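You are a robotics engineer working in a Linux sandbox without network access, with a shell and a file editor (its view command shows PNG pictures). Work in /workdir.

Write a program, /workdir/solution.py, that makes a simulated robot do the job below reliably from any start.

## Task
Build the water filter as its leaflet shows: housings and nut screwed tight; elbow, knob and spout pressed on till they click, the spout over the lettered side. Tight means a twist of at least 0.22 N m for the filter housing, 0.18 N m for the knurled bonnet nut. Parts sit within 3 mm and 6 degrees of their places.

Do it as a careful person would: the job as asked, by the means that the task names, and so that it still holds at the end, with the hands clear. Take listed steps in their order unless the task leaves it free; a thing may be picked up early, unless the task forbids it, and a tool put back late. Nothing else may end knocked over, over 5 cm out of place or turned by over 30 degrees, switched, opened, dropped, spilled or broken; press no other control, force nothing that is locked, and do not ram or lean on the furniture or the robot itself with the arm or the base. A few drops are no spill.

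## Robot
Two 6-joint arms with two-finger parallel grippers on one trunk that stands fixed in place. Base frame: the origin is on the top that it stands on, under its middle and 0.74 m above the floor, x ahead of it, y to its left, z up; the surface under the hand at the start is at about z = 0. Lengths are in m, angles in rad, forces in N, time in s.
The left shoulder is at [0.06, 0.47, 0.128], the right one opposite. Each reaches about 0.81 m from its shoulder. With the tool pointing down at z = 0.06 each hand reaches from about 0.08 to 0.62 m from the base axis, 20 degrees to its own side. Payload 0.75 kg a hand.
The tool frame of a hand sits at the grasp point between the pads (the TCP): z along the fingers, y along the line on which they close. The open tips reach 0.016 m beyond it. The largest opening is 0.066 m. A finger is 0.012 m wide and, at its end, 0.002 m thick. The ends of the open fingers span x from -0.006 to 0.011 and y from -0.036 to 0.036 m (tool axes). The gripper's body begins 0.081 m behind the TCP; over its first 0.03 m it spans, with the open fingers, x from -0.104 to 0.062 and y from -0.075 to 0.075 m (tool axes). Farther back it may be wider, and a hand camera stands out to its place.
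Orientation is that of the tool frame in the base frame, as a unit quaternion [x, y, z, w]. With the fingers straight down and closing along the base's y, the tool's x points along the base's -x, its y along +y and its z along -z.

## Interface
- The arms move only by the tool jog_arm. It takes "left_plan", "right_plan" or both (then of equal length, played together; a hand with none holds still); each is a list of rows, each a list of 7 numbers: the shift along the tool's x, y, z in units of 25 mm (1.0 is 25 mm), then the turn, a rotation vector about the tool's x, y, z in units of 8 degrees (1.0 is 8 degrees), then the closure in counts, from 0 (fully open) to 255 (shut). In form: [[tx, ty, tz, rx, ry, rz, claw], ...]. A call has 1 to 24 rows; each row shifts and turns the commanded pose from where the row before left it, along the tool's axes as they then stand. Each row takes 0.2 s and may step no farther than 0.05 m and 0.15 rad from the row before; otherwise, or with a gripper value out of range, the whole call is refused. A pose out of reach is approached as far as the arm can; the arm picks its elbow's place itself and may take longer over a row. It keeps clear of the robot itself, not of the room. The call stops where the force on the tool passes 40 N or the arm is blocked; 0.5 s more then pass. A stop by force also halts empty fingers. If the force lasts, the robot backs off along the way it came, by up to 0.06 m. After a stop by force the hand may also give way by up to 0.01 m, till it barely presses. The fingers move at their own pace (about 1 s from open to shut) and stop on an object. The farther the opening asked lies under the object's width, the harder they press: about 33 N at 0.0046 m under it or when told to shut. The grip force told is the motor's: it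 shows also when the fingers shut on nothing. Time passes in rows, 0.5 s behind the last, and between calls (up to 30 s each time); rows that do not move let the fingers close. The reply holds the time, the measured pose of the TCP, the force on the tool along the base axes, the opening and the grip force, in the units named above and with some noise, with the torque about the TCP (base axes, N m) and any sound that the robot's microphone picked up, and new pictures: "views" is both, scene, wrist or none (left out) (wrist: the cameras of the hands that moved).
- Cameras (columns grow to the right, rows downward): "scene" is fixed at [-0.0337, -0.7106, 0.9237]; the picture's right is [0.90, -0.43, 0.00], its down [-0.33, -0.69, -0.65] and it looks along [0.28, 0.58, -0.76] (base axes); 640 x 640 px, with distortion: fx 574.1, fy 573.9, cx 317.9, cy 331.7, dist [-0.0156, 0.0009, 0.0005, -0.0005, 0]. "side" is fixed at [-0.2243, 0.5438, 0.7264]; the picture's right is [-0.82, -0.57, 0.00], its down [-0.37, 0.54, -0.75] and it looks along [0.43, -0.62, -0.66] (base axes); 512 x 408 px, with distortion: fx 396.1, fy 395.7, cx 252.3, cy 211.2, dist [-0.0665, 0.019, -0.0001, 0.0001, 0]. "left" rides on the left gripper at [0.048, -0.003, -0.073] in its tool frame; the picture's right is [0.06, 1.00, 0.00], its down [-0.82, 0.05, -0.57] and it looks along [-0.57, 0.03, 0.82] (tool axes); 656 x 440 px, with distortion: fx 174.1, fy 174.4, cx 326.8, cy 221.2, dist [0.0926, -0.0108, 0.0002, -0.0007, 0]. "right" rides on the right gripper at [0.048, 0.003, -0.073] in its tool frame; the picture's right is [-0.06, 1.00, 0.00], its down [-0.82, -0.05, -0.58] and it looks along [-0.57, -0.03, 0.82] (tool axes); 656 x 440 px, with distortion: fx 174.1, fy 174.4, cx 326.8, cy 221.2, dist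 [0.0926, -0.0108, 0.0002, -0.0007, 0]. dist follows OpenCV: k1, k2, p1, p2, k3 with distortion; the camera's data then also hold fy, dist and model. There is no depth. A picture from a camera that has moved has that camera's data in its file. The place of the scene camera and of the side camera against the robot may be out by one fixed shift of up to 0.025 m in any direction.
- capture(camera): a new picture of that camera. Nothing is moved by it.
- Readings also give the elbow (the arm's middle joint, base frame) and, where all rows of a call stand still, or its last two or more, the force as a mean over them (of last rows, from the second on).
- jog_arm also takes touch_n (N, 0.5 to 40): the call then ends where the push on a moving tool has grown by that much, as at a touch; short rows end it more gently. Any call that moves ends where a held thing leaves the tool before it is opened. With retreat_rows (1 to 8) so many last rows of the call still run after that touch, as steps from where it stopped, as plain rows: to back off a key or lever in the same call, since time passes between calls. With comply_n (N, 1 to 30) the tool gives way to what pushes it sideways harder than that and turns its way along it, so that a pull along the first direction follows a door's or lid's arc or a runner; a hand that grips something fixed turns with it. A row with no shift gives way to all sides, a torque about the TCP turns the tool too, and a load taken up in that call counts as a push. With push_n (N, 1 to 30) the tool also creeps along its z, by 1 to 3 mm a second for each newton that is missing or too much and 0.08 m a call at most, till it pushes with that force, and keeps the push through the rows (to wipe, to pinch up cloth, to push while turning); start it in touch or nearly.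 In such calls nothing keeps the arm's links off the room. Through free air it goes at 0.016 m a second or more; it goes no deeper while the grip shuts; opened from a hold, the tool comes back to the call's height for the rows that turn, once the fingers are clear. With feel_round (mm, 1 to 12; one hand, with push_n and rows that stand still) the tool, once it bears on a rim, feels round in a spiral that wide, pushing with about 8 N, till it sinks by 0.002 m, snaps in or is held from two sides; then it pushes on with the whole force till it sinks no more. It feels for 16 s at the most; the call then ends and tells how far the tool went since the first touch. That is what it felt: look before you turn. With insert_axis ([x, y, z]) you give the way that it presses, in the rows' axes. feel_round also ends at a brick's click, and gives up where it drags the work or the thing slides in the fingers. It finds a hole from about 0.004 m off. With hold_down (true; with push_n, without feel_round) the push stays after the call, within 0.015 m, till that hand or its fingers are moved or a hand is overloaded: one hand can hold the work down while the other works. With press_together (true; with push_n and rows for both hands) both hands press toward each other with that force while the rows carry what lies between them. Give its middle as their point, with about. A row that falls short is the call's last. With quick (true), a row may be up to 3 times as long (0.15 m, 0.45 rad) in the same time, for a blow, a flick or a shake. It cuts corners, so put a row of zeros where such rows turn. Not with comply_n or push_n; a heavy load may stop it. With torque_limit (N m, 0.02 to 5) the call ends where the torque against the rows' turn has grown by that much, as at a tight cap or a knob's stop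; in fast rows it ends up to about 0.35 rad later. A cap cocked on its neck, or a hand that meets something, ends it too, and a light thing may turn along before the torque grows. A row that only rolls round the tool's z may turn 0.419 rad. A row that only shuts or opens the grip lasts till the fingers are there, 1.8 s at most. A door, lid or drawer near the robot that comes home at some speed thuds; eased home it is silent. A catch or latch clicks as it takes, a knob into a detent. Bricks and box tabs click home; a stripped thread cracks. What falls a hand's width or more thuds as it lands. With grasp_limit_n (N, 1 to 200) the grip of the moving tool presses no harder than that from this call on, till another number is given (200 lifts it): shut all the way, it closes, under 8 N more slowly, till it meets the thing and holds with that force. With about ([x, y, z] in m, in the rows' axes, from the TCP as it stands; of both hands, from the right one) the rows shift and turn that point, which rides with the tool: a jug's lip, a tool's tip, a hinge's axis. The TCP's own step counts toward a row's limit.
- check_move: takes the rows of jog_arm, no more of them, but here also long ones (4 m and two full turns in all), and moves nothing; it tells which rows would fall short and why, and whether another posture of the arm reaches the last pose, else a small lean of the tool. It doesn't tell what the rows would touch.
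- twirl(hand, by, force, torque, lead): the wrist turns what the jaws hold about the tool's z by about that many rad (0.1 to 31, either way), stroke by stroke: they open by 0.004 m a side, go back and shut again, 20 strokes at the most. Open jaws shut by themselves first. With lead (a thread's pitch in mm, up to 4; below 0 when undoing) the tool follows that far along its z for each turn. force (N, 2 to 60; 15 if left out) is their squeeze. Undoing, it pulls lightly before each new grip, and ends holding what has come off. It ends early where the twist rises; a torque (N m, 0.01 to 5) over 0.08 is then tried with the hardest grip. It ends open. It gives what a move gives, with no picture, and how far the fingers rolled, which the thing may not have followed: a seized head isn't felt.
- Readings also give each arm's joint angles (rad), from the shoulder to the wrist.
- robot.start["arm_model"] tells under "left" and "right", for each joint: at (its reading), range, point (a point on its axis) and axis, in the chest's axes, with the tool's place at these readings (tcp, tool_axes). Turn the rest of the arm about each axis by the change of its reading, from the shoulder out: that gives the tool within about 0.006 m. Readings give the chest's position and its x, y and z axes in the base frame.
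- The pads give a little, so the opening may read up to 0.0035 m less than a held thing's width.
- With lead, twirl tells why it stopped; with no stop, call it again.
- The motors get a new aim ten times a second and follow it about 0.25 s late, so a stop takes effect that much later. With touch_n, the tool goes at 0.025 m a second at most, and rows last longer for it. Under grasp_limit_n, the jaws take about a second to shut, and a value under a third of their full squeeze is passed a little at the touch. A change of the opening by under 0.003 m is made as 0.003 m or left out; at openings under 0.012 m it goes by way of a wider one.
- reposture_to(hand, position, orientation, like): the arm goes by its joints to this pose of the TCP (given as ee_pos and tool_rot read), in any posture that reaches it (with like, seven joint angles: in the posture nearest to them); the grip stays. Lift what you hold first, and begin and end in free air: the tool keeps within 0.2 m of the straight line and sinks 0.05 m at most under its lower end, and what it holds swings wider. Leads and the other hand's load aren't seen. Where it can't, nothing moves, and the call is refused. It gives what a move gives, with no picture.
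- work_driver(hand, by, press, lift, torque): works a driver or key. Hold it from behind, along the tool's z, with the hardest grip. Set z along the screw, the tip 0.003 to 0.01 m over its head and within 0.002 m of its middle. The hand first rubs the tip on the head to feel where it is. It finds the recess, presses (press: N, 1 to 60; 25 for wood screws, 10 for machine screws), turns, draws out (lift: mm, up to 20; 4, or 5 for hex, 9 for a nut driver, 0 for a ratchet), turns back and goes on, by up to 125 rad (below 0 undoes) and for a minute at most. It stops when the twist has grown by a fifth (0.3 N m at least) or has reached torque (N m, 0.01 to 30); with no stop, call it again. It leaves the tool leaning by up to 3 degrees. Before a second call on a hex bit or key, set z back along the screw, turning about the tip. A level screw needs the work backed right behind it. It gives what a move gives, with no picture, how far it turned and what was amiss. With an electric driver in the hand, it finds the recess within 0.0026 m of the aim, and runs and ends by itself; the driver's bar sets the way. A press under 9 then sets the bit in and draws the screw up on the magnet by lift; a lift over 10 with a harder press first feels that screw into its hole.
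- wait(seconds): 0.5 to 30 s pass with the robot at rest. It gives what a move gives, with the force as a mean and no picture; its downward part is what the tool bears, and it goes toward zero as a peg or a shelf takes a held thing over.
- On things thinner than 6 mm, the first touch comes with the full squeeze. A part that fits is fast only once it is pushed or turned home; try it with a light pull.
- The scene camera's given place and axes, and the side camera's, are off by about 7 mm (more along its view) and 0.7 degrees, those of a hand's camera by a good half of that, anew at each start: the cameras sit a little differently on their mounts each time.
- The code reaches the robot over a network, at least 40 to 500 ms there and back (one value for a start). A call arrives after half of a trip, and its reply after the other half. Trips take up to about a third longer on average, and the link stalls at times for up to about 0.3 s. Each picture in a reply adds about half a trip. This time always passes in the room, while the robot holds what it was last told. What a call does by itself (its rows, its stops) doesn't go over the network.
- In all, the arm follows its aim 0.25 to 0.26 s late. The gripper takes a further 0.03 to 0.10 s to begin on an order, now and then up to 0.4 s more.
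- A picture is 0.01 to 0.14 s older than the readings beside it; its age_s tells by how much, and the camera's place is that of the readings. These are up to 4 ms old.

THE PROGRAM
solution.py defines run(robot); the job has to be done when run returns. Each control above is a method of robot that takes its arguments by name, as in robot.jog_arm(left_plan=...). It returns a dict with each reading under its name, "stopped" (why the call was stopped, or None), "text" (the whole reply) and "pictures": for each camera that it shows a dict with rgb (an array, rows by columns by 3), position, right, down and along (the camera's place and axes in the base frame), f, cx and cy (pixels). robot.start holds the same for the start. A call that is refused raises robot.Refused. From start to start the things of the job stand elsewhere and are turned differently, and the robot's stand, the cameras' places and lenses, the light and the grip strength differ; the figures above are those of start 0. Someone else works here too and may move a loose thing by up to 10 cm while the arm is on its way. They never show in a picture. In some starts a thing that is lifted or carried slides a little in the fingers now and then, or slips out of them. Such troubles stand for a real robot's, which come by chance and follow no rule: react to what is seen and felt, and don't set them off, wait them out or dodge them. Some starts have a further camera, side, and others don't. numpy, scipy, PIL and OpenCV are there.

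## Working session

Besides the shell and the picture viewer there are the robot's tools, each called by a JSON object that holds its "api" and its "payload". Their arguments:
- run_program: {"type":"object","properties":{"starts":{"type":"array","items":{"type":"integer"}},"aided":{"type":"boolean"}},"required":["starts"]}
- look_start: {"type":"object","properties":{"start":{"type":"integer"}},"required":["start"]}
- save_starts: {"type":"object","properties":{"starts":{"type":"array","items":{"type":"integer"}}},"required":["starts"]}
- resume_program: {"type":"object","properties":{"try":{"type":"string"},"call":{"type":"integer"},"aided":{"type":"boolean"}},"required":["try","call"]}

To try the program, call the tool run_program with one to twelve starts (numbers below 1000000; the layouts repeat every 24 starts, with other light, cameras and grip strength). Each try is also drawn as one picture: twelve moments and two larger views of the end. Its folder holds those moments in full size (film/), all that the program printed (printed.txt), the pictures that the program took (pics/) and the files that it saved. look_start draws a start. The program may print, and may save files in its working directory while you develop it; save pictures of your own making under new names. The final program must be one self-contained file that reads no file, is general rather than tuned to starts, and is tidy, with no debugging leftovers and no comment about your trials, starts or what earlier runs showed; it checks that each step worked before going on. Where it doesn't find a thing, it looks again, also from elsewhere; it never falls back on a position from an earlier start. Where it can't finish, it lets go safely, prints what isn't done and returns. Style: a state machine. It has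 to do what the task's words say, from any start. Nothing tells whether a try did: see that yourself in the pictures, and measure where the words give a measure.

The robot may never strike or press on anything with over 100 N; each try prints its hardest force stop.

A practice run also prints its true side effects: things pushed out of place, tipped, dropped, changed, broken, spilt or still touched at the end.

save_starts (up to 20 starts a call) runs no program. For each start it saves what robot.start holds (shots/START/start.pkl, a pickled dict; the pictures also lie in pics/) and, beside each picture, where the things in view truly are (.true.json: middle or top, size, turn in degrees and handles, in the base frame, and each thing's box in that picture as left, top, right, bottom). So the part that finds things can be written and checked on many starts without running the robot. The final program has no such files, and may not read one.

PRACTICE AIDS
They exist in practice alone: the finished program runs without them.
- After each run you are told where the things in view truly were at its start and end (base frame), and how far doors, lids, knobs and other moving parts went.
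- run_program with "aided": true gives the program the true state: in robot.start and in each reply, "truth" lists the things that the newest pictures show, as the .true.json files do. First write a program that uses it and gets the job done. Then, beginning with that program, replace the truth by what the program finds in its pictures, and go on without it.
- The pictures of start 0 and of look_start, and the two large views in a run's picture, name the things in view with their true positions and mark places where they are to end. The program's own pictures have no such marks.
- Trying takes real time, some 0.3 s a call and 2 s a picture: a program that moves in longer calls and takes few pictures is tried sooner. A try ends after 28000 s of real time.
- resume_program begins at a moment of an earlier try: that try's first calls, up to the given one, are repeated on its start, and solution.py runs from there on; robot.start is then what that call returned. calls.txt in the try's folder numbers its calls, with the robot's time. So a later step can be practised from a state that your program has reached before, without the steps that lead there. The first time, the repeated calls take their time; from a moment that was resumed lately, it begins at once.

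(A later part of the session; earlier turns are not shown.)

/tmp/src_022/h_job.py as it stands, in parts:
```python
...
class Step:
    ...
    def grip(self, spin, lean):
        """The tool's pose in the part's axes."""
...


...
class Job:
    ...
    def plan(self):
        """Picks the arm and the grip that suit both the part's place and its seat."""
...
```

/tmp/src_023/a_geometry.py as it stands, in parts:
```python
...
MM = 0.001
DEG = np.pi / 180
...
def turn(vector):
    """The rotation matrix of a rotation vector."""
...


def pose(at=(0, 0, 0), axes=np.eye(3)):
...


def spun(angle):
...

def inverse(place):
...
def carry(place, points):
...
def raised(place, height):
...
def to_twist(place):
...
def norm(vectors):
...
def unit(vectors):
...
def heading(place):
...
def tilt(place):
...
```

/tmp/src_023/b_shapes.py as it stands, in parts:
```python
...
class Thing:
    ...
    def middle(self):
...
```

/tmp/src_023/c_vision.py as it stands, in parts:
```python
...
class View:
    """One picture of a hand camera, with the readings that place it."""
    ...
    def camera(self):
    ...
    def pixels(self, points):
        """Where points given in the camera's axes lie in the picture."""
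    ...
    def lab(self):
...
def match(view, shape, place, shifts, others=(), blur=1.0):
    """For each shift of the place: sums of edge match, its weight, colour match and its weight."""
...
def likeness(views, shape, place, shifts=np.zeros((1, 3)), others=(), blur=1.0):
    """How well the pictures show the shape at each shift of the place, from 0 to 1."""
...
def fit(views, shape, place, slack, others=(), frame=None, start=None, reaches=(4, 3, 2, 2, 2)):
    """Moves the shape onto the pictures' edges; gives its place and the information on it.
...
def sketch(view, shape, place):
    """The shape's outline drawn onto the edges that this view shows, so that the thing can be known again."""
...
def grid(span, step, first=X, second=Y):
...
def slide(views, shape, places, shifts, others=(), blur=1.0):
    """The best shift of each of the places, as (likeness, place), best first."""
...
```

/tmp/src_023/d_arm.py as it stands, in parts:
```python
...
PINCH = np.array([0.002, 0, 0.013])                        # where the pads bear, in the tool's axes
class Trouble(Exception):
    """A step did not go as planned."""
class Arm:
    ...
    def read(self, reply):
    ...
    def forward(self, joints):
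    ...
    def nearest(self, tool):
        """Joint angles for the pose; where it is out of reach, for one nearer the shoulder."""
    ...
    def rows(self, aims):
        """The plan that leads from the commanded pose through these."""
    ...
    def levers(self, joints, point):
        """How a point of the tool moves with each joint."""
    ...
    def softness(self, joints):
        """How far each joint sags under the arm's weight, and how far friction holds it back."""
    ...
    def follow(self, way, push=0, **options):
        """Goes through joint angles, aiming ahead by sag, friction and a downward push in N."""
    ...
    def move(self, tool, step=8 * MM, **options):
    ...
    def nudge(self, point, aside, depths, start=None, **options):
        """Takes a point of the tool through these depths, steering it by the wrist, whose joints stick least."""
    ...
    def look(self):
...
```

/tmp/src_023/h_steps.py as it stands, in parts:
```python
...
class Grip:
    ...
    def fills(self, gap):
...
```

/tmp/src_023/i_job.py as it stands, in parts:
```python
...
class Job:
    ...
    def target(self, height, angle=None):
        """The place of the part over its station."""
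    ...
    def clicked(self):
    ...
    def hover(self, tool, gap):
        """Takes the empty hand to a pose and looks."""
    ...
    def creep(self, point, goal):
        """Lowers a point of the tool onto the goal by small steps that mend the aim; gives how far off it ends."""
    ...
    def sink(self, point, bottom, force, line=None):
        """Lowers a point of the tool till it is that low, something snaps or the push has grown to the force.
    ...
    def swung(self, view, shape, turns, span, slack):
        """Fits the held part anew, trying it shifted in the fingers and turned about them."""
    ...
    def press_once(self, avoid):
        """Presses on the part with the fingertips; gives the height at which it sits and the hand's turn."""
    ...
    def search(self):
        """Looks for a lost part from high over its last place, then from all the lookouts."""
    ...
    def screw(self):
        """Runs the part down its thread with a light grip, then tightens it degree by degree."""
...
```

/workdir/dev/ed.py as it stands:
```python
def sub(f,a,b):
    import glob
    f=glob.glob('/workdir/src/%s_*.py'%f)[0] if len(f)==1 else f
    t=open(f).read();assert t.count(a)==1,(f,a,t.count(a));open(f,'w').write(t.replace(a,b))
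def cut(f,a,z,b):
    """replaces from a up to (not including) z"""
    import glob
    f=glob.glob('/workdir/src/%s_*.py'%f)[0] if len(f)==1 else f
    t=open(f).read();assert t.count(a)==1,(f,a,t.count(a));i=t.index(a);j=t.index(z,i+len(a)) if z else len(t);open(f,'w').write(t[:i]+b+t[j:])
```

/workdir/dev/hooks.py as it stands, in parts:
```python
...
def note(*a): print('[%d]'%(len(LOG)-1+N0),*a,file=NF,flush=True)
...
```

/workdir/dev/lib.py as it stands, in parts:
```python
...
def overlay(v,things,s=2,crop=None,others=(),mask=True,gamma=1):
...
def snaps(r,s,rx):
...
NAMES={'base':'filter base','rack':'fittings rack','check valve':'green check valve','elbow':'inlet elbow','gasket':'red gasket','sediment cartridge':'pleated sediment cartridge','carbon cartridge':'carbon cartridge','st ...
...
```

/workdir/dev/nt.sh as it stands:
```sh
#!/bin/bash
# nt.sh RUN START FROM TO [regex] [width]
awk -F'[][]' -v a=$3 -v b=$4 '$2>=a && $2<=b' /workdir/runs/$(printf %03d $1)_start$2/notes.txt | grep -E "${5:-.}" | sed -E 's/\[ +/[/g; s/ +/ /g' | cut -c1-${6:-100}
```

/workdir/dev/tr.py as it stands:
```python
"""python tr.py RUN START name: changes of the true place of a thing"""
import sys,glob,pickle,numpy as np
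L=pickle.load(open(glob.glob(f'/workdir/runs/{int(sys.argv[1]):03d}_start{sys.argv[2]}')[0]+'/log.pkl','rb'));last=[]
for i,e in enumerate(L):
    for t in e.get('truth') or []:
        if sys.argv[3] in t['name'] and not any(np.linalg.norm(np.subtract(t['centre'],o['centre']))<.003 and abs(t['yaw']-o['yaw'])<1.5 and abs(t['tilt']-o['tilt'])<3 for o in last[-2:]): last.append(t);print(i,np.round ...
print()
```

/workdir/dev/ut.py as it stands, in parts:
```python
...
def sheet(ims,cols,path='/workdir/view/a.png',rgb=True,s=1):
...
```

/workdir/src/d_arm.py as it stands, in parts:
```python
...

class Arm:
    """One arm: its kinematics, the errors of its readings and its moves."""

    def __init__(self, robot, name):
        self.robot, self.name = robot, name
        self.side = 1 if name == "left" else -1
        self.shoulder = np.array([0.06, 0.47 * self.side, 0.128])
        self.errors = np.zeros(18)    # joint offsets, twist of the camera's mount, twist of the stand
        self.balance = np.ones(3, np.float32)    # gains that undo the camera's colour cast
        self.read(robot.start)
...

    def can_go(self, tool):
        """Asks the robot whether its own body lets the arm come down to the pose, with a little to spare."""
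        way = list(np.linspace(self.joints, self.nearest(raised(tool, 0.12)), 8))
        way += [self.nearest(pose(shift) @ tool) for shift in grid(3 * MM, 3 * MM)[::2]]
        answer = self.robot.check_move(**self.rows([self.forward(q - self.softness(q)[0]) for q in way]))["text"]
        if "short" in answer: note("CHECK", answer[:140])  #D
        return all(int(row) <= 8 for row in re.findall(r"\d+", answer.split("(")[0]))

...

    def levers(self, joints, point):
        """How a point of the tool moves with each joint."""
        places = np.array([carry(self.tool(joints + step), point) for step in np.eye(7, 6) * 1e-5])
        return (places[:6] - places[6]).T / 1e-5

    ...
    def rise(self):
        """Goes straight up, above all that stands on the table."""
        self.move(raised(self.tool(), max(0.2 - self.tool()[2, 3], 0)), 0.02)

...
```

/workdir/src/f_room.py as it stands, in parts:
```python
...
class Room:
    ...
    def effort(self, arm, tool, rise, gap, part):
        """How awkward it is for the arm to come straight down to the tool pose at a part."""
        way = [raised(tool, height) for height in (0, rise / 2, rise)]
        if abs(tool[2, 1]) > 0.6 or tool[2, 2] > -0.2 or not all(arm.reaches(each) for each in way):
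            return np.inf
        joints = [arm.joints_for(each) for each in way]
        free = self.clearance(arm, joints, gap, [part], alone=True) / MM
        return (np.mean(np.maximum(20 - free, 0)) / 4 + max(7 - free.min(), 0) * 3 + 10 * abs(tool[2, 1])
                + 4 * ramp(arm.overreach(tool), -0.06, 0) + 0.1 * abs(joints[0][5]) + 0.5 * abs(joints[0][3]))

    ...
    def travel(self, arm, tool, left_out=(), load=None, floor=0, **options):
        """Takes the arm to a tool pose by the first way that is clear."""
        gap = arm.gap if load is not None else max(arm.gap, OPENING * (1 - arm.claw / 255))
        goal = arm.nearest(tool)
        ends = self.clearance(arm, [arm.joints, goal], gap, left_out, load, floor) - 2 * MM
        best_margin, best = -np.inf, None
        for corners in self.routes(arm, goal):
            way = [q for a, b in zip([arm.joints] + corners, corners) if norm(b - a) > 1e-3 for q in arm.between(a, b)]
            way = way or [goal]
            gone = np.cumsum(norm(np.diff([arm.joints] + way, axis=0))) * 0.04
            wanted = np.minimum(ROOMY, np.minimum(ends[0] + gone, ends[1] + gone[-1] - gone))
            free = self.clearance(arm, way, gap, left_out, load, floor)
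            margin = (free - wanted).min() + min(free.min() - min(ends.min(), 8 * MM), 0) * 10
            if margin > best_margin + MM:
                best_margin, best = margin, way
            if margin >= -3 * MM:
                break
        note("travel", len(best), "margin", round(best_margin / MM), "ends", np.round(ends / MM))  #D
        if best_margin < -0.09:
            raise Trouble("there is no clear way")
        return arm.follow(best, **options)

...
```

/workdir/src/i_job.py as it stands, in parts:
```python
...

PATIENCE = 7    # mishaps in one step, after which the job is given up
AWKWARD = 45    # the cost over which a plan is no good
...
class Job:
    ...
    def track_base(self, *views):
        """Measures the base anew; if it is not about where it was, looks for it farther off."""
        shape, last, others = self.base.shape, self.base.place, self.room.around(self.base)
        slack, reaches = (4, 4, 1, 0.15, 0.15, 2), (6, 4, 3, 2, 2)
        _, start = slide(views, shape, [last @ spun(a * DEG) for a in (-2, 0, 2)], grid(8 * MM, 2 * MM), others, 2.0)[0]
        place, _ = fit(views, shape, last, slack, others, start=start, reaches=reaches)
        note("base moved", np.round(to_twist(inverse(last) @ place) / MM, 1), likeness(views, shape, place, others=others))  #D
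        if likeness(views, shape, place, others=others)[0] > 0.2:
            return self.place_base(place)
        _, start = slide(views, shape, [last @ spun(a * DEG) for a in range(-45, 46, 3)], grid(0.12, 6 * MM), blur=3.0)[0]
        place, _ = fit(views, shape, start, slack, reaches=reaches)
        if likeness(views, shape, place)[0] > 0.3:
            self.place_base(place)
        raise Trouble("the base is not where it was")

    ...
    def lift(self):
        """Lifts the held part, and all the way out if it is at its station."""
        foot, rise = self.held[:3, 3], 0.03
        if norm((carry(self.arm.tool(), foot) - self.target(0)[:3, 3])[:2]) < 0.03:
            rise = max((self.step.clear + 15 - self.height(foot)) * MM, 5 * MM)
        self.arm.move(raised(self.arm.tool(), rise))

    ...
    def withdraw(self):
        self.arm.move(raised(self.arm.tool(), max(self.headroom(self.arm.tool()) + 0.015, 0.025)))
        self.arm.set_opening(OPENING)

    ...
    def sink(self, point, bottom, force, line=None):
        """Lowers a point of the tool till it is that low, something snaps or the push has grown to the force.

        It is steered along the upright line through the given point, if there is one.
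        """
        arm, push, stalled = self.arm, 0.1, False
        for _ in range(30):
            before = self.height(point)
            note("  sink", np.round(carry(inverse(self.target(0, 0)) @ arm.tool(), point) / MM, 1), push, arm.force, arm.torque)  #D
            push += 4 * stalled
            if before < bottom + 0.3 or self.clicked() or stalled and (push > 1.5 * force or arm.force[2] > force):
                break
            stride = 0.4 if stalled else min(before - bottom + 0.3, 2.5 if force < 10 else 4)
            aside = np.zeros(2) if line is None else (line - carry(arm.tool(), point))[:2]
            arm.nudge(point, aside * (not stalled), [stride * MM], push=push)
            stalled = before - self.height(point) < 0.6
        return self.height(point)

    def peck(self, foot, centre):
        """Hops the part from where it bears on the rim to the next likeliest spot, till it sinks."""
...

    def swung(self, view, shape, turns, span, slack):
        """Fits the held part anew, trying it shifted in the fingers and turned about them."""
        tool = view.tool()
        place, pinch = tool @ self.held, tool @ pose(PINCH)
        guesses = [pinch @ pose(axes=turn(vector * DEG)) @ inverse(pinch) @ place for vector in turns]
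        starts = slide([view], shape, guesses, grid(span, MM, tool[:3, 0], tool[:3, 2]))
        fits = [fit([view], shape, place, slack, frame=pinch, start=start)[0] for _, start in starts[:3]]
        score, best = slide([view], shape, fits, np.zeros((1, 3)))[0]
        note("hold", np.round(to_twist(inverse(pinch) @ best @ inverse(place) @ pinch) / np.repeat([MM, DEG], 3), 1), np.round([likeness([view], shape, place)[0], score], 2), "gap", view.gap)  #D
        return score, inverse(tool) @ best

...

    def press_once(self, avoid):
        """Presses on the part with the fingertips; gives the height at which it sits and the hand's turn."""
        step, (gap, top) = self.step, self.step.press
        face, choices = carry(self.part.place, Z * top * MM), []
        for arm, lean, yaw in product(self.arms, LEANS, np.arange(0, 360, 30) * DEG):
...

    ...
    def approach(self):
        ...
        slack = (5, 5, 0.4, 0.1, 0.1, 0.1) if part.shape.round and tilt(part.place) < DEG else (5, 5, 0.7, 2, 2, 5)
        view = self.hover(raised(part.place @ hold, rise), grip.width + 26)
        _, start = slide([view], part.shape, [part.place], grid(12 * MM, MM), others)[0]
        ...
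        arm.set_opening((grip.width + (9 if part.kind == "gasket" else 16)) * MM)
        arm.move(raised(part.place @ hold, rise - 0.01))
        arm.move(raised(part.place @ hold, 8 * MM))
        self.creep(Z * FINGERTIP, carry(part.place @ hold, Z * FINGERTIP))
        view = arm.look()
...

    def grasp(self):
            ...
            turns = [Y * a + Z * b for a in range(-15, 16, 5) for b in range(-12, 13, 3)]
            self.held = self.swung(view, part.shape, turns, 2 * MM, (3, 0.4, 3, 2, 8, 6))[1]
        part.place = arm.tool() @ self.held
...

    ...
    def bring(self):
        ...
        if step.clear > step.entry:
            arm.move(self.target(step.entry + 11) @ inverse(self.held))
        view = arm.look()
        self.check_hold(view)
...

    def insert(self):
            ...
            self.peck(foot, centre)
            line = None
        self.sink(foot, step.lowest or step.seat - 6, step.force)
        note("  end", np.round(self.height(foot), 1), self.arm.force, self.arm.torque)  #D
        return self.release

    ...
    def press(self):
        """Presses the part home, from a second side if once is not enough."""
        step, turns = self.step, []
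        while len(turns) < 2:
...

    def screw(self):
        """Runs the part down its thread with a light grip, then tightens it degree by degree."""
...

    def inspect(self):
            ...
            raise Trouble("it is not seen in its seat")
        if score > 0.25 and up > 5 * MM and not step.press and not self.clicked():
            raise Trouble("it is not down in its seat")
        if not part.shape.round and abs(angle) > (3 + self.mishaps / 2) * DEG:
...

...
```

```bash
cd /workdir; cat > dev/hs.py <<'E'
"""python hs.py RUN starts: in-hand errors at the 'near' view"""
import sys,re,glob,numpy as np
for s in sys.argv[2:]:
    T=open(glob.glob(f'/workdir/runs/{int(sys.argv[1]):03d}_start{s}/notes.txt')[0]).read().splitlines();h=[];out=[]
    for l in T:
        if ' == ' in l: k=re.match(r'\S+ == \S+ (.*?) ?t [0-9N]',l)[1]
        if ' == bring' in l: h=[]
        if '] hold' in l: h.append(re.sub(r' +',' ',l.split('hold')[1].split('gap')[0]))
        if 'SLID' in l: h[-1]+='SLID'
        m=re.search(r'TRUE near \[(.*?)\].*tilt (\S+) \| mine \[(.*?)\] (\S+)',l)
        if m:
            d=np.array(m[1].split(),float)-np.array(m[3].split(),float)
            if abs(d[:2]).max()>2.5 or abs(d[2])>3 or abs(float(m[2])-float(m[4]))>2.5 or 'SLID' in ''.join(h) or k=='spout': print(s,l.split()[0],k,np.round(d,1),'tilt',m[2],m[4],*h)
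E
python dev/hs.py 23 25 31 35 36 38; cd dev; python sn.py 23 35 'spout (shut|over|near) #[0-8]' 2 520 3
```

```text
31 [241] carbon cartridge [-2.  -3.1  0.5] tilt 0 0  [ 0.3 -0. 0.2 0.1 0. -0.1] [0.76 0.77]   [ 0.5 0.1 0.4 0.1 0.1 -0.1] [0.74 0.78] 
31 [272] carbon cartridge [-3.6 -5.1  4.1] tilt 3 0  [ 0.3 0.1 -0.9 -0.2 2.9 -0. ] [0.62 0.78]   [ 0.2 0.1 -1. -0.1 3. -0.1] [0.62 0.78] 
31 [437] housing [4.3 1.5 1.1] tilt 6 1  [-0.2 -0.2 0. 0.1 -0.1 0.1] [0.6 0.61]   [-0.2 0. -0.1 0. -7.6 -0.3] [0.51 0.61] 
31 [813] spout [-0.8  0.8  1.9] tilt 2 0  [-1.2 0.1 -0.4 -0. 2. 1.5] [0.62 0.64]   [-0.9 0. -0.4 0. 1.9 1.5] [0.63 0.63] 
35 [53] check valve [1.3 2.8 0.4] tilt 0 0  [-0.3 0.1 0.3 -0. 0.2 0. ] [0.45 0.46]   [-0.1 0.2 0.2 0. -0. -0.1] [0.48 0.48] 
35 [134] gasket [-0.4  0.9  1.2] tilt 3 0  [ 0.4 -0.1 -0.1 0.4 0.2 -0.3] [0.86 0.87]   [ 0.1 -0.1 -0.1 0.2 0. -0.2] [0.86 0.86] 
35 [174] gasket [-0.4  0.2 -0.1] tilt 3 0  [ 0.4 -0. -0. -0.1 -0.1 -0.1] [0.85 0.87]   [ 0.5 -0. 0.3 -0. 0.1 -0. ] [0.83 0.87] 
35 [263] stopper [-2.8  0.  -0.9] tilt 1 1  [ 0.4 -0. -0.6 -0. 2. -0. ] [0.41 0.4 ]   [ 9.3 -0. -1.6 -0.1 -24. -0.1] [0.52 0.56] 
35 [816] collar [ 0.9  0.1 -0.6] tilt 1 0  [-0.1 -0.1 2.4 -0.4 -1.1 0. ] [0.33 0.51] SLID  [-0.2 -0.1 -0.4 0. 0.1 -0. ] [0.46 0.51] 
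35 [854] spout [  1.7 -10.7  -4.1] tilt 14 0  [ 4.5 -0. 2.9 0.1 -6.6 -1. ] [0.49 0.75] SLID  [ 0.4 -0. 0.4 0.1 -0.8 -1.3] [0.76 0.76] 
35 [958] spout [-2.4 -2.3  2. ] tilt 5 0  [-0.4 0. -1.4 -0.1 0.9 0.3] [0.39 0.42]   [-0.2 -0. 0.5 -0.1 2. 0.3] [0.33 0.39] 
36 [149] gasket [-0.5  0.4  0.3] tilt 3 0  [ 0.1 -0.2 0.7 0.4 -0.7 -0.3] [0.87 0.88]   [ 0.5 -0.2 1. 0.5 -0.5 -0.4] [0.85 0.87] 
36 [190] gasket [-1.  -0.7  0.2] tilt 4 0  [ 0.1 -0.2 1.3 0.9 -0.5 -0.3] [0.86 0.86]   [ 0.1 -0.3 0.8 0.5 -0.5 -0.2] [0.86 0.87] 
38 [168] gasket [ 0.2 -0.4 -0.2] tilt 16 12  [ 0. 0.2 1.2 -0.6 -13.1 -1. ] [0.6 0.81]   [ -0.2 0.3 0.8 -0.6 -12.1 -0.6] [0.52 0.78] SLID
38 [818] spout [ 1.  -1.9  1.3] tilt 3 2  [ 4.2 0.1 1.1 0.1 -9.6 0.2] [0.66 0.72]   [ 4.2 0.1 1.6 0.1 -9.9 -0.2] [0.66 0.71] 
```

View /workdir/view/a.png

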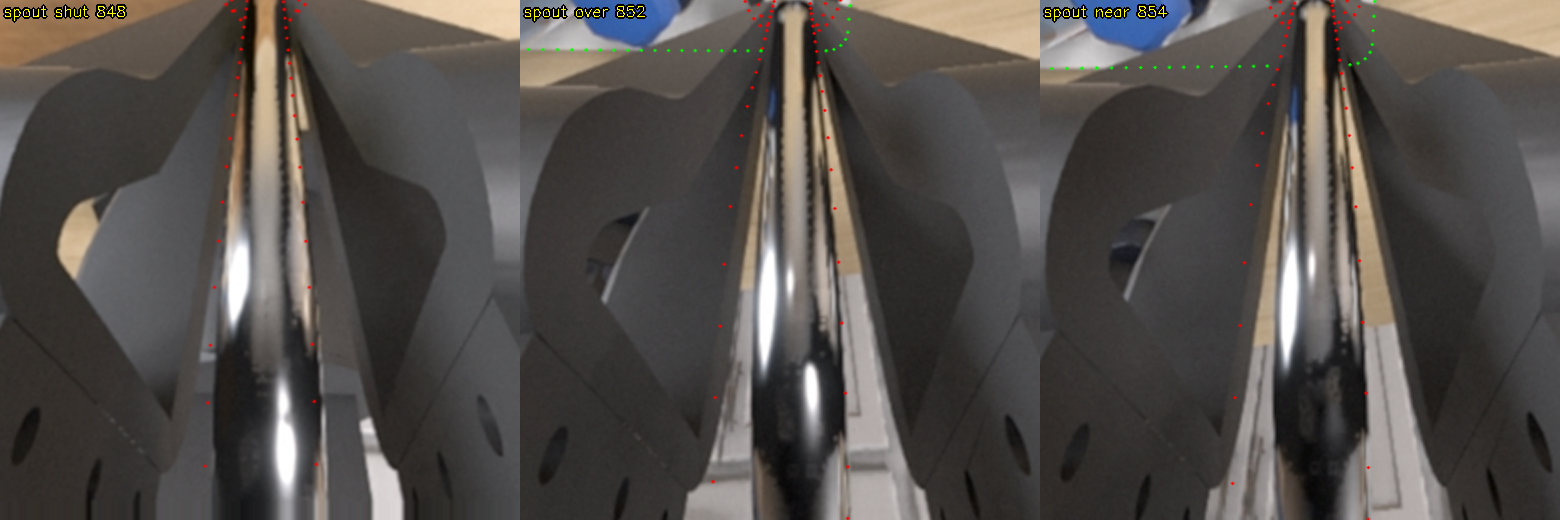

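```bash
cd /workdir/dev; export OMP_NUM_THREADS=1 OPENBLAS_NUM_THREADS=1; cat > _t.py <<'E'
from lib import *
ims=[]
for s in (35,38):
  for v,p,T in snaps(23,s,'spout (shut|over|near) #[0-8]'):
    ims.append(lab(overlay(v,[p],2,None,mask=True,gamma=.6)[280:,420:900],v.name))
sheet(ims,3)
E
python _t.py
```

```text
(no output)
```

View /workdir/view/a.png

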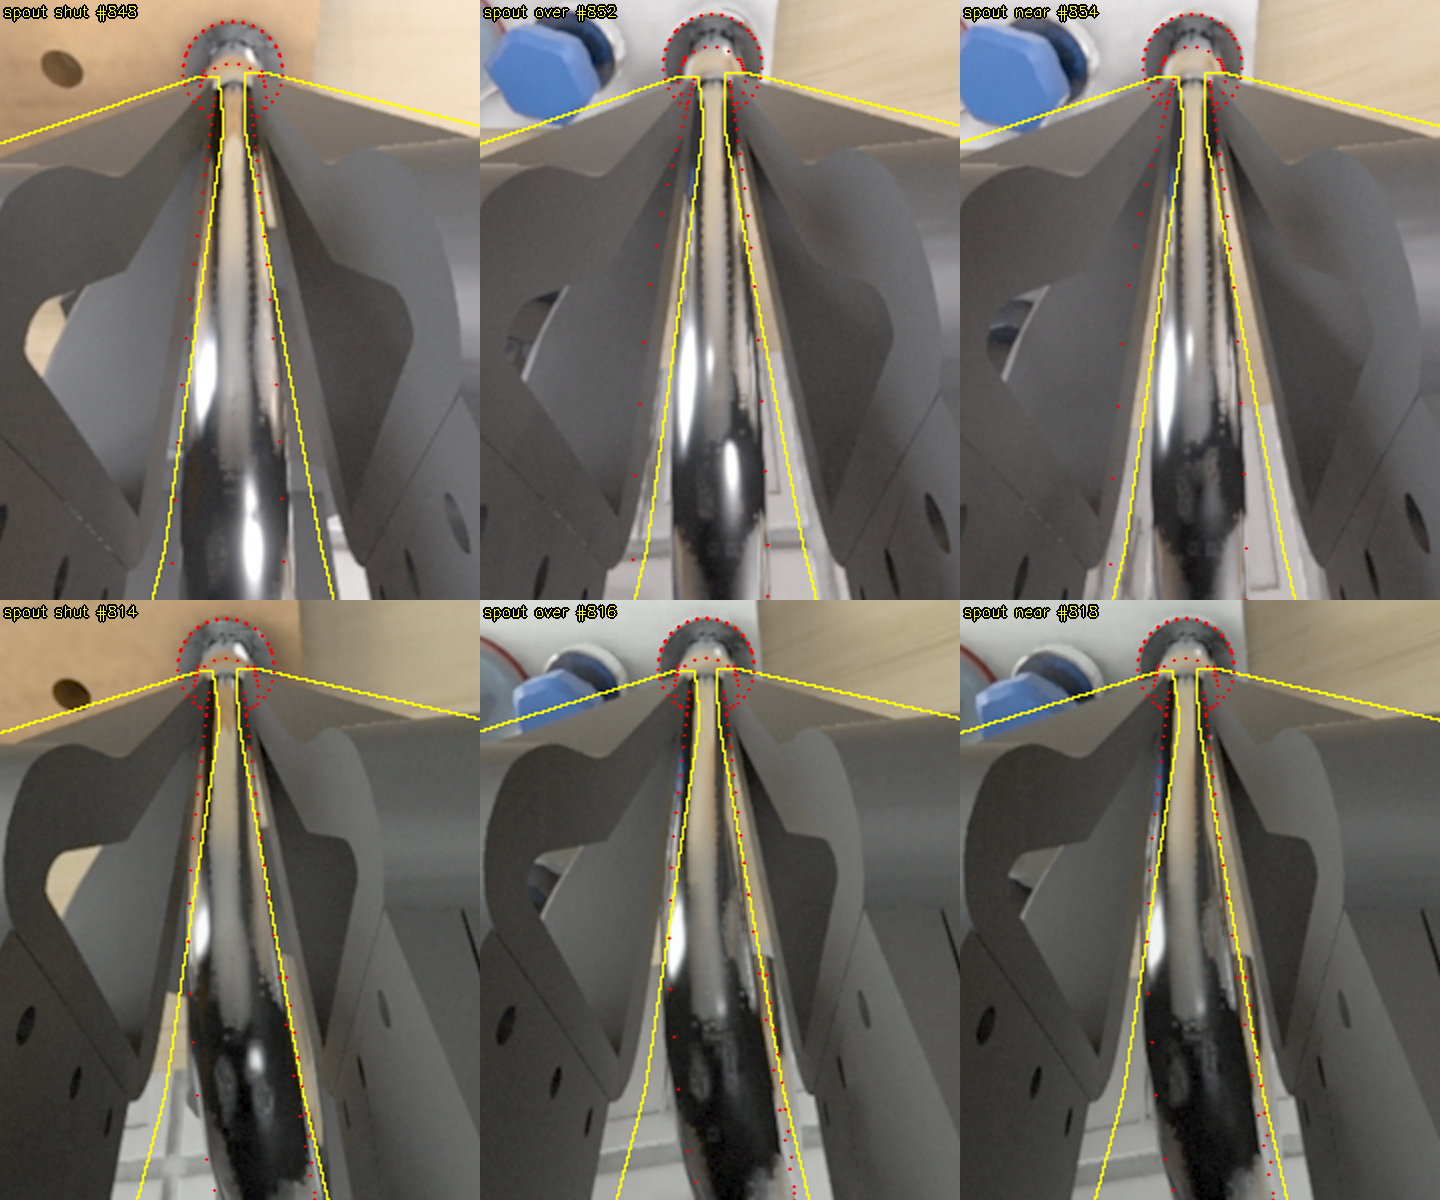

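```bash
cd /workdir/dev; export OMP_NUM_THREADS=1 OPENBLAS_NUM_THREADS=1; ls -d ../runs/02[0-3]* | xargs -n1 basename | tr '\n' ' '; cat > ht.py <<'E'
"""hold check on logged views"""
from lib import *
import multiprocessing as mp
SL=np.array([1.5,.4,4,1,8,1.5])
def check(v,sk,held):
    tool=v.tool();place,pinch=tool@held,tool@pose(PINCH)
    g=[pinch@pose(axes=turn(Y*a*DEG))@inverse(pinch)@place for a in range(-24,25,2)]
    sh=(np.arange(-3,11)[:,None]*MM)*tool[:3,2]
    L0=match(v,sk,place,np.zeros((1,3)))[1,0]+5
    def tw(p): return to_twist(inverse(pinch)@p@inverse(place)@pinch)/np.repeat([MM,DEG],3)
    def sc(p): e,l=match(v,sk,p,np.zeros((1,3)))[:2,0];return e/max(l+5,L0)-.04*norm(tw(p)/SL)
    st=sorted([p for _,p in slide([v],sk,g,sh)],key=sc)[-3:]
    F=[fit([v],sk,place,SL,frame=pinch,start=s)[0] for s in st]
    b=max(F,key=sc);return tw(b),sc(place),sc(b)
def one(a):
    out=[];n=0
    for v,p,T in snaps(*a,'shut|over|near'):
        if 'shut' in v.name: held=inverse(v.tool())@p.place;sk=sketch(v,p.shape,p.place);continue
        t,s0,s1=check(v,sk,held);n+=1
        tr=[q for q in v.entry.get('truth') or [] if q['name']==NAMES[p.kind]]
        tt=min(tr,key=lambda q:norm(q['centre']-p.middle()))['tilt'] if tr else -1
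        if s1>s0+.04 or (tt>3.5 and p.kind!='gasket'): out.append(f'{a} {v.name} x{t[0]:.1f} z{t[2]:.1f} r{t[4]:.1f} {s0:.2f} {s1:.2f} true {tt} nominal {tilt(v.tool()@held)/DEG:.0f}')
    return n,out
A=[tuple(map(int,d.split('/')[-1].split('_start'))) for r in sys.argv[1:] for d in sorted(glob.glob(f'/workdir/runs/{int(r):03d}_*'))]
R=mp.Pool(2).map(one,A);print(sum(n for n,_ in R));print('\n'.join(l for _,o in R for l in o))
E
python ht.py 21 22 23
```

```text
020_start5 021_start10 021_start11 021_start12 021_start13 021_start14 021_start16 021_start17 021_start18 021_start6 021_start7 021_start8 021_start9 022_start1 022_start15 022_start19 022_start20 022_start22 022_start23 023_start25 023_start31 023_start35 023_start36 023_start38 023_start39 multiprocessing.pool.RemoteTraceback: 
"""
Traceback (most recent call last):
  File "/workdir/dev/ht.py", line 17, in one
    for v,p,T in snaps(*a,'shut|over|near'):
                 ~~~~~^^^^^^^^^^^^^^^^^^^^^
  File "/workdir/dev/lib.py", line 19, in snaps
    d=glob.glob(f'/workdir/runs/{int(r):03d}_start{s}')[0];L=pickle.load(open(d+'/log.pkl','rb'));A=mkarms(L[0])
                                                                         ~~~~^^^^^^^^^^^^^^^^^^^
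FileNotFoundError: [Errno 2] No such file or directory: '/workdir/runs/021_start10/log.pkl'
"""

The above exception was the direct cause of the following exception:

Traceback (most recent call last):
  File "/workdir/dev/ht.py", line 25, in <module>
    R=mp.Pool(2).map(one,A);print(sum(n for n,_ in R));print('\n'.join(l for _,o in R for l in o))
FileNotFoundError: [Errno 2] No such file or directory: '/workdir/runs/021_start10/log.pkl'
```

```bash
cd /workdir/dev; export OMP_NUM_THREADS=1 OPENBLAS_NUM_THREADS=1; sed -i "s|for d in sorted(glob.glob(f'/workdir/runs/{int(r):03d}_\*'))\]|for d in sorted(glob.glob(f'/workdir/runs/{int(r):03d}_*')) if glob.glob(d+'/snaps.pkl')]|" ht.py; python ht.py 21 22 23 2>&1 | tail -50
```

```text
multiprocessing.pool.RemoteTraceback: 
"""
Traceback (most recent call last):
  File "/workdir/dev/ht.py", line 19, in one
    t,s0,s1=check(v,sk,held);n+=1
                    ^^
UnboundLocalError: cannot access local variable 'sk' where it is not associated with a value
"""

The above exception was the direct cause of the following exception:

Traceback (most recent call last):
  File "/workdir/dev/ht.py", line 25, in <module>
    R=mp.Pool(2).map(one,A);print(sum(n for n,_ in R));print('\n'.join(l for _,o in R for l in o))
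UnboundLocalError: cannot access local variable 'sk' where it is not associated with a value
```

```bash
cd /workdir/dev; export OMP_NUM_THREADS=1 OPENBLAS_NUM_THREADS=1; sed -i "s/'shut|over|near'/' (shut|over|near)'/" ht.py; python ht.py 21 22 23 2>&1 | tail -60
```

```text
278
(21, 11) gasket over #111 x-0.6 z-0.6 r-0.1 0.75 0.82 true 3 nominal 0
(21, 11) gasket near #114 x-0.6 z-0.1 r-0.4 0.75 0.81 true 3 nominal 0
(21, 11) spout near #749 x-0.5 z-0.1 r0.5 0.64 0.69 true 2 nominal 1
(23, 31) carbon cartridge over #270 x0.3 z-0.9 r2.9 0.62 0.75 true 3 nominal 0
(23, 31) carbon cartridge near #272 x0.2 z-1.0 r3.0 0.62 0.76 true 3 nominal 0
(23, 31) carbon cartridge over #303 x-0.0 z-1.6 r2.1 0.64 0.75 true 2 nominal 1
(23, 31) carbon cartridge near #305 x-0.0 z-1.6 r2.1 0.63 0.76 true 3 nominal 1
(23, 31) housing near #437 x-0.1 z-0.3 r-6.7 0.51 0.57 true 6 nominal 1
(23, 31) bonnet nut over #619 x-0.4 z-0.3 r3.4 0.36 0.44 true 1 nominal 0
(23, 31) bonnet nut near #622 x-0.2 z-0.2 r3.9 0.39 0.47 true 0 nominal 0
(23, 35) collar over #814 x-0.1 z2.3 r-1.0 0.33 0.47 true 0 nominal 0
(23, 35) collar near #816 x-0.3 z1.9 r-1.2 0.42 0.47 true 1 nominal 1
(23, 35) spout over #852 x0.4 z2.2 r2.2 0.49 0.71 true 8 nominal 1
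(23, 35) spout near #854 x0.9 z3.6 r0.6 0.49 0.70 true 14 nominal 7
(23, 35) spout over #956 x0.3 z-1.3 r-0.6 0.39 0.39 true 5 nominal 1
(23, 35) spout near #958 x0.3 z-1.6 r0.3 0.33 0.37 true 5 nominal 0
(23, 38) elbow near #88 x-0.7 z0.4 r-0.4 0.40 0.44 true 1 nominal 0
(23, 38) gasket over #165 x0.0 z1.2 r-13.4 0.60 0.69 true 16 nominal 0
(23, 38) gasket near #168 x-0.2 z0.8 r-12.5 0.52 0.67 true 16 nominal 0
(23, 38) knob near #750 x-0.2 z-0.8 r0.0 0.42 0.47 true 1 nominal 1
```

```bash
cd /workdir/dev; cat > _e.py <<'E'
from ed import *
sub('d','''class Arm:
''','''class Blocked(Trouble):
    """The tool met more force than the robot allows."""


class Arm:
''')
cut('d','    def can_go(self, tool):','    def levers(','''    def above(self, tool, height):
        """The pose that much higher; close by the shoulder it also draws back from that, across the grip."""
        outward, across = (tool[:3, 3] - self.shoulder) * [1, 1, 0], np.cross(tool[:3, 1], Z)
        back = across @ unit(outward) * np.clip(0.138 - norm(outward), 0, 0.7 * height)
        return pose(Z * height + across * back) @ tool

    def barred(self, way):
        """Asks the robot which postures of the way its own body rules out; gives their numbers."""
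        answer = self.robot.check_move(**self.rows([self.forward(q - self.softness(q)[0]) for q in way]))["text"]
        if "short" in answer: note("CHECK", answer[:140])  #D
        return [int(row) for row in re.findall(r"\\d+", answer.split("(")[0])]

    def can_go(self, tool):
        """Whether the robot's body lets the arm come down to the pose, with a little to spare."""
        way = list(np.linspace(self.joints, self.nearest(self.above(tool, 0.12)), 8))
        way += [self.nearest(self.above(tool, height)) for height in (0.06, 0.035, 0.015)]
        way += [self.nearest(pose(shift) @ tool) for shift in grid(2 * MM, 2 * MM)[::2]]
        return all(row <= 8 for row in self.barred(way))

    def send(self, aims, rest=0, look=False, **options):
        """Plays tool poses as rows; gives the view at their end if it is to look."""
        aims = list(aims) + [aims[-1] if aims else self.aim] * rest
        while aims:
            batch, aims = aims[:24], aims[24:]
            if look and not aims:
                options["views"] = "wrist"
            reply = self.robot.jog_arm(**self.rows(batch), **options)
            self.read(reply)
            self.heard += reply.get("heard") or ""
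            stopped, short = reply["stopped"], "out of reach" in reply["text"]
            self.aim = self.forward(self.joints) if stopped or short else batch[-1]
            if stopped:
                raise (Blocked if "force" in stopped else Trouble)(stopped)
            if short and (aims or norm(to_twist(inverse(self.aim) @ batch[-1])) > 0.08):
                raise Trouble("the arm does not get there")
        return View(reply["pictures"][self.name], self) if look else None

''')
sub('d','self.move(raised(self.tool(), max(0.2 - self.tool()[2, 3], 0)), 0.02)','''start = self.tool()
        self.follow([self.nearest(self.above(start, up)) for up in np.arange(0, max(0.21 - start[2, 3], 0.01), 0.015)])''')
sub('f','way = [raised(tool, height) for height','way = [arm.above(tool, height) for height')
sub('f','How awkward it is for the arm to come straight down','How awkward it is for the arm to come down')
sub('f','''            if margin > best_margin + MM:
                best_margin''','''            if margin > best_margin + MM and arm.barred(way[::len(way) // 24 + 1]):
                margin = min(margin, 0) - 0.06
            if margin > best_margin + MM:
                best_margin''')
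# sink / press
sub('i','''            arm.nudge(point, aside * (not stalled), [stride * MM], push=push)
''','''            try:
                arm.nudge(point, aside * (not stalled), [stride * MM], push=push)
            except Blocked:
                return before
''')
cut('i','''        step, turns = self.step, []''','    def screw(','''        step, turns, height = self.step, [], np.inf
        while len(turns) < 2 and not self.clicked() and (step.clicks or height > step.seat + 2):
            reached, yaw = self.press_once(turns)
            turns, height = turns + [yaw], min(height, reached)
        if not self.clicked() and (step.clicks or abs(height - step.seat) > 4):
            raise Trouble("it does not go home")
        return self.inspect

''')
cut('i','''        slack, reaches = (4, 4, 1, 0.15''','''        note("base moved"''','''        slack = (4, 4, 1, 0.15, 0.15, 2)
        turned = [raised(last, up * MM) @ spun(angle * DEG) for angle in range(-2, 3) for up in (-1.5, 1.5)]
        starts = [last] + [start for _, start in slide(views, shape, turned, grid(8 * MM, 1.33 * MM), others)[:3]]
        place = max((fit(views, shape, last, slack, others, start=start)[0] for start in starts),
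                    key=lambda place: likeness(views, shape, place, others=others)[0] - 3 * norm((place - last)[:3, 3]))
''')
sub('i','fit(views, shape, start, slack, reaches=reaches)','fit(views, shape, start, slack, reaches=(6, 4, 3, 2, 2))')
cut('i','    def swung(','    def press_once(','''    def swung(self, view, shape, turns, shifts, slack):
        """Fits the held part anew, trying it turned and shifted in the fingers; gives the gain and its pose there."""
        tool, still = view.tool(), np.zeros((1, 3))
        place, pinch = tool @ self.held, tool @ pose(PINCH)
        whole = match(view, shape, place, still)[1, 0]

        def merit(moved):
            edges, length = match(view, shape, moved, still)[:2, 0]
            change = to_twist(inverse(pinch) @ moved @ inverse(place) @ pinch) / np.repeat([MM, DEG], 3)
            return edges / (max(length, whole) + 5) - 0.04 * norm(change / slack)

        turned = [pinch @ pose(axes=turn(vector * DEG)) @ inverse(pinch) @ place for vector in turns]
        starts = sorted((start for _, start in slide([view], shape, turned, shifts @ tool[:3, :3].T)), key=merit)
        best = max((fit([view], shape, place, slack, frame=pinch, start=start)[0] for start in starts[-3:]), key=merit)
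        note("hold", np.round(to_twist(inverse(pinch) @ best @ inverse(place) @ pinch) / np.repeat([MM, DEG], 3), 1), np.round([merit(place), merit(best)], 2), "gap", view.gap)  #D
        return merit(best) - merit(place), inverse(tool) @ best

    def check_hold(self, view):
        """Sees whether the part has slid in the fingers; gives how far its foot has gone."""
        if not self.plan.grip.fills(view.gap):
            raise Trouble("it is no longer held as it was taken")
        turns, shifts, before = np.outer(range(-24, 25, 2), Y), np.outer(range(-6, 11), Z * MM), self.held
        gain, held = self.swung(view, self.sketch, turns, shifts, (1.5, 0.4, 4, 1, 8, 1.5))
        if gain > 0.05:
            note("SLID")  #D
            self.held = held
        self.part.place = view.tool() @ self.held
        return norm((self.held - before)[:3, 3])

''')
sub('i','self.swung(view, part.shape, turns, 2 * MM, (3, 0.4, 3, 2, 8, 6))[1]','self.swung(view, part.shape, turns, grid(2 * MM, MM, X, Z), (3, 0.4, 3, 2, 8, 6))[1]')
sub('i','''            arm.move(self.target(step.entry + 11) @ inverse(self.held))
''','''            self.creep(self.held[:3, 3], self.target(step.clear + 2)[:3, 3])
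            arm.move(self.target(min(step.entry + 11, step.clear)) @ inverse(self.held))
''')
sub('i','''            line = None
        self.sink(''','''            line = None
        if not self.clicked() and self.check_hold(self.arm.look()) > 3.5 * MM:
            raise Trouble("it has given way in the fingers")
        self.sink(''')
sub('i','self.arm.move(raised(self.arm.tool(), rise))','self.arm.move(self.arm.above(self.arm.tool(), rise))')
sub('i','self.arm.move(raised(self.arm.tool(), max(self.headroom','self.arm.move(self.arm.above(self.arm.tool(), max(self.headroom')
sub('i','self.hover(raised(part.place @ hold, rise)','self.hover(arm.above(part.place @ hold, rise)')
sub('i','''        arm.move(raised(part.place @ hold, rise - 0.01))
        arm.move(raised(part.place @ hold, 8 * MM))
''','''        arm.move(arm.above(part.place @ hold, rise - 0.01))
        arm.follow([arm.nearest(arm.above(part.place @ hold, up)) for up in np.arange(8 * MM, rise - 0.012, 8 * MM)[::-1]])
''')
sub('i','''        if score > 0.25 and up > 5 * MM and not step.press and not self.clicked():
''','''        sure = score > max(0.25, 1.3 * likeness(views, part.shape, seat, others=others)[0])
        if sure and up > 5 * MM and not step.press and not self.clicked():
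''')
sub('i','PATIENCE = 7 ','PATIENCE = 9 ')
E
python _e.py; cd ..; python build.py dev; cd dev; python fv.py 23 39 xxx 2>/dev/null; ls ../runs/023_start39/ ../runs/023_start39/film | head -40; cat fv.py; cd ..; dev/nt.sh 23 39 0 400 'STUDY|PLAN|lead|found (spout|elbow|stopper)|TRUE studied|polished|rests' 150 | head -60
```

```text
2043 lines
../runs/023_start39/:
calls.txt
film
film.png
log.pkl
notes.txt
pics
printed.txt
snaps.pkl
solution.py

../runs/023_start39/film:
00_0s.png
01_42s.png
02_109s.png
03_141s.png
04_239s.png
05_341s.png
06_529s.png
07_737s.png
08_1055s.png
09_1259s.png
10_1487s.png
11_1661s.png
"""python fv.py RUN START regex [scale cols]: full views with all things"""
from lib import *
s=float(sys.argv[4]) if len(sys.argv)>4 else 1
ims=[lab(overlay(v,[p]+[t for t in T if t is not p and t.kind not in('robot','leaflet')],s,None,T,mask=False,gamma=.9),v.name) for v,p,T in snaps(*sys.argv[1:4])]
sheet(ims,min(len(ims),int(sys.argv[5]) if len(sys.argv)>5 else 2))
[38] found stopper 0.47 [251. -433. 14.]
[38] found stopper 0.21 [238. -476. 14.]
[38] found elbow 0.23 [286. -504. 11.]
[38] found spout 0.35 [252. -437. 7.]
[76] lead 0.43 [224. -533. 33.] 95
[76] lead 0.31 [235. -551. 11.] 94
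[76] lead 0.28 [238. -423. 71.] 0
[76] lead 0.26 [283. -527. 72.] 0
[76] lead 0.23 [227. -513. 71.] 0
[76] lead 0.22 [220. -485. 71.] 0
[76] lead 0.21 [235. -532. 71.] 0
[76] lead 0.18 [205. -481. 71.] 0
[84] rests [(np.float64(0.15), 95), (0, False), (0, False)]
[84] polished 0.31 96
[84] polished 0.15 83
[91] rests [(np.float64(0.15), 94), (0, False), (0, False)]
[91] polished 0.27 82
[91] polished 0.14 83
[98] rests [(np.float64(0.31), 0), (np.float64(0.2), 95), (np.float64(0.19), 94)]
[98] polished 0.23 6
[98] polished 0.3 28
[98] polished 0.19 105
[98] STUDY spout 0.31 (array([255., -454., 71.]), 0)
[98] TRUE studied [476.9 38.7 21. ] [-0.012, 0.053] yaw -66.0 tilt 89 | mine [393.4 61.5 71.2] 0 | base [0.21, -0.058] -92.0
[136] lead 0.36 [243. -469. 30.] 80
[136] lead 0.22 [290. -510. 28.] 0
[136] lead 0.13 [204. -177. 36.] 0
[143] rests [(np.float64(0.31), 80), (np.float64(0.26), 50), (np.float64(0.23), 163), (np.float64(0.19), 50), (np.float64(0.17), 168), (np.float64(0.1
[143] polished 0.31 91
[143] polished 0.29 84
[143] polished 0.22 51
[153] rests [(np.float64(0.17), 0), (np.float64(0.14), 50), (np.float64(0.13), 168), (np.float64(0.12), 50), (np.float64(0.12), 80), (np.float64(0.12)
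[153] polished 0.16 46
[153] polished 0.16 33
[153] polished 0.16 61
[160] rests [(np.float64(0.08), 163), (np.float64(0.06), 168), (0, False), (0, False), (0, False), (0, False), (0, False), (0, False), (0, False), (0,
[160] polished 0.15 37
[160] polished 0.1 170
[160] polished 0.08 168
[160] STUDY elbow 0.31 (array([243., -467., 30.]), 80)
[160] TRUE studied [406.5 50.2 30. ] [0.02, 0.041] yaw 198.0 tilt 90 | mine [406.7 49.8 30.2] 80 | base [0.21, -0.058] -92.0
[198] lead 0.26 [288. -508. 33.] 52
[198] lead 0.14 [-44. -409. 11.] 122
[198] lead 0.14 [201. -4. 42.] 90
[198] lead 0.14 [-63. -428. 11.] 122
[208] rests [(np.float64(0.44), 52), (np.float64(0.38), 122), (np.float64(0.25), 90), (np.float64(0.24), 0), (np.float64(0.21), 180)]
[208] polished 0.33 30
[208] polished 0.41 46
[208] polished 0.37 135
[226] rests [(np.float64(0.13), 90), (np.float64(0.09), 122), (np.float64(0.09), 52), (np.float64(0.08), 180), (0, False)]
[226] polished 0.12 85
[226] polished 0.12 84
[226] polished 0.08 120
[238] rests [(np.float64(0.14), 90), (0, False), (0, False), (0, False), (0, False)]
[238] polished 0.15 118
[238] polished 0.13 90
[238] STUDY stopper 0.44 (array([287., -509., 33.]), 52)
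[238] TRUE studied [446.9 97.7 33. ] [0.012, 0.054] yaw -54.0 tilt 48 | mine [447.7 95.9 33. ] 52 | base [0.21, -0.058] -92.0
[241] PLAN check valve left 3.3 tips 5.3 lean 20 yaws 15 -17 rest False
[277] rests [(np.float64(0.29), 80), (np.float64(0.25), 50), (np.float64(0.22), 163), (np.float64(0.16), 75), (np.float64(0.16), 50), (np.float64(0.14
```

```bash
cd /workdir/dev; export OMP_NUM_THREADS=1 OPENBLAS_NUM_THREADS=1; cat > _t.py <<'E'
from lib import *
ims=[]
for v,p,T in snaps(23,39,'spout close #(7|8[0-4])|elbow close #1(3|4[0-3])'):
    im=overlay(v,[p],2,None,mask=False,gamma=.8)
    c=v.pixels(carry(inverse(v.camera()),p.middle()))*2
    ims.append(lab(cv2.getRectSubPix(im,(440,400),tuple(map(float,c))),v.name))
sheet(ims,3)
print([(t.kind,np.round(t.place[:3,3]/MM),round(heading(t.place)/DEG)) for t in T if t.kind=='rack'])
E
python _t.py; python tr.py 23 39 spout;python tr.py 23 39 elbow; python tr.py 23 39 stopper
```

```text
[('rack', array([ 255., -448.,   -0.]), 106)]
0 [ 132 -278    8] y-102 t0 | 0 [ 232 -536   21] y-158 t89 | 
0 [ 246 -466   30] y106 t90 | 387 [ 246 -465   61] y107 t90 | 388 [ 374 -254  109] y-131 t94 | 389 [383 -98  44] y-45 t37 | 390 [382 -99  27] y-45 t37 | 392 [382 -99  23] y-45 t37 | 393 [382 -98  19] y-45 t37 | 396 [385 -75   8] y-69 t90 | 
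0 [ 255 -432   24] y-87 t0 | 0 [ 292 -508   33] y-146 t48 | 
```

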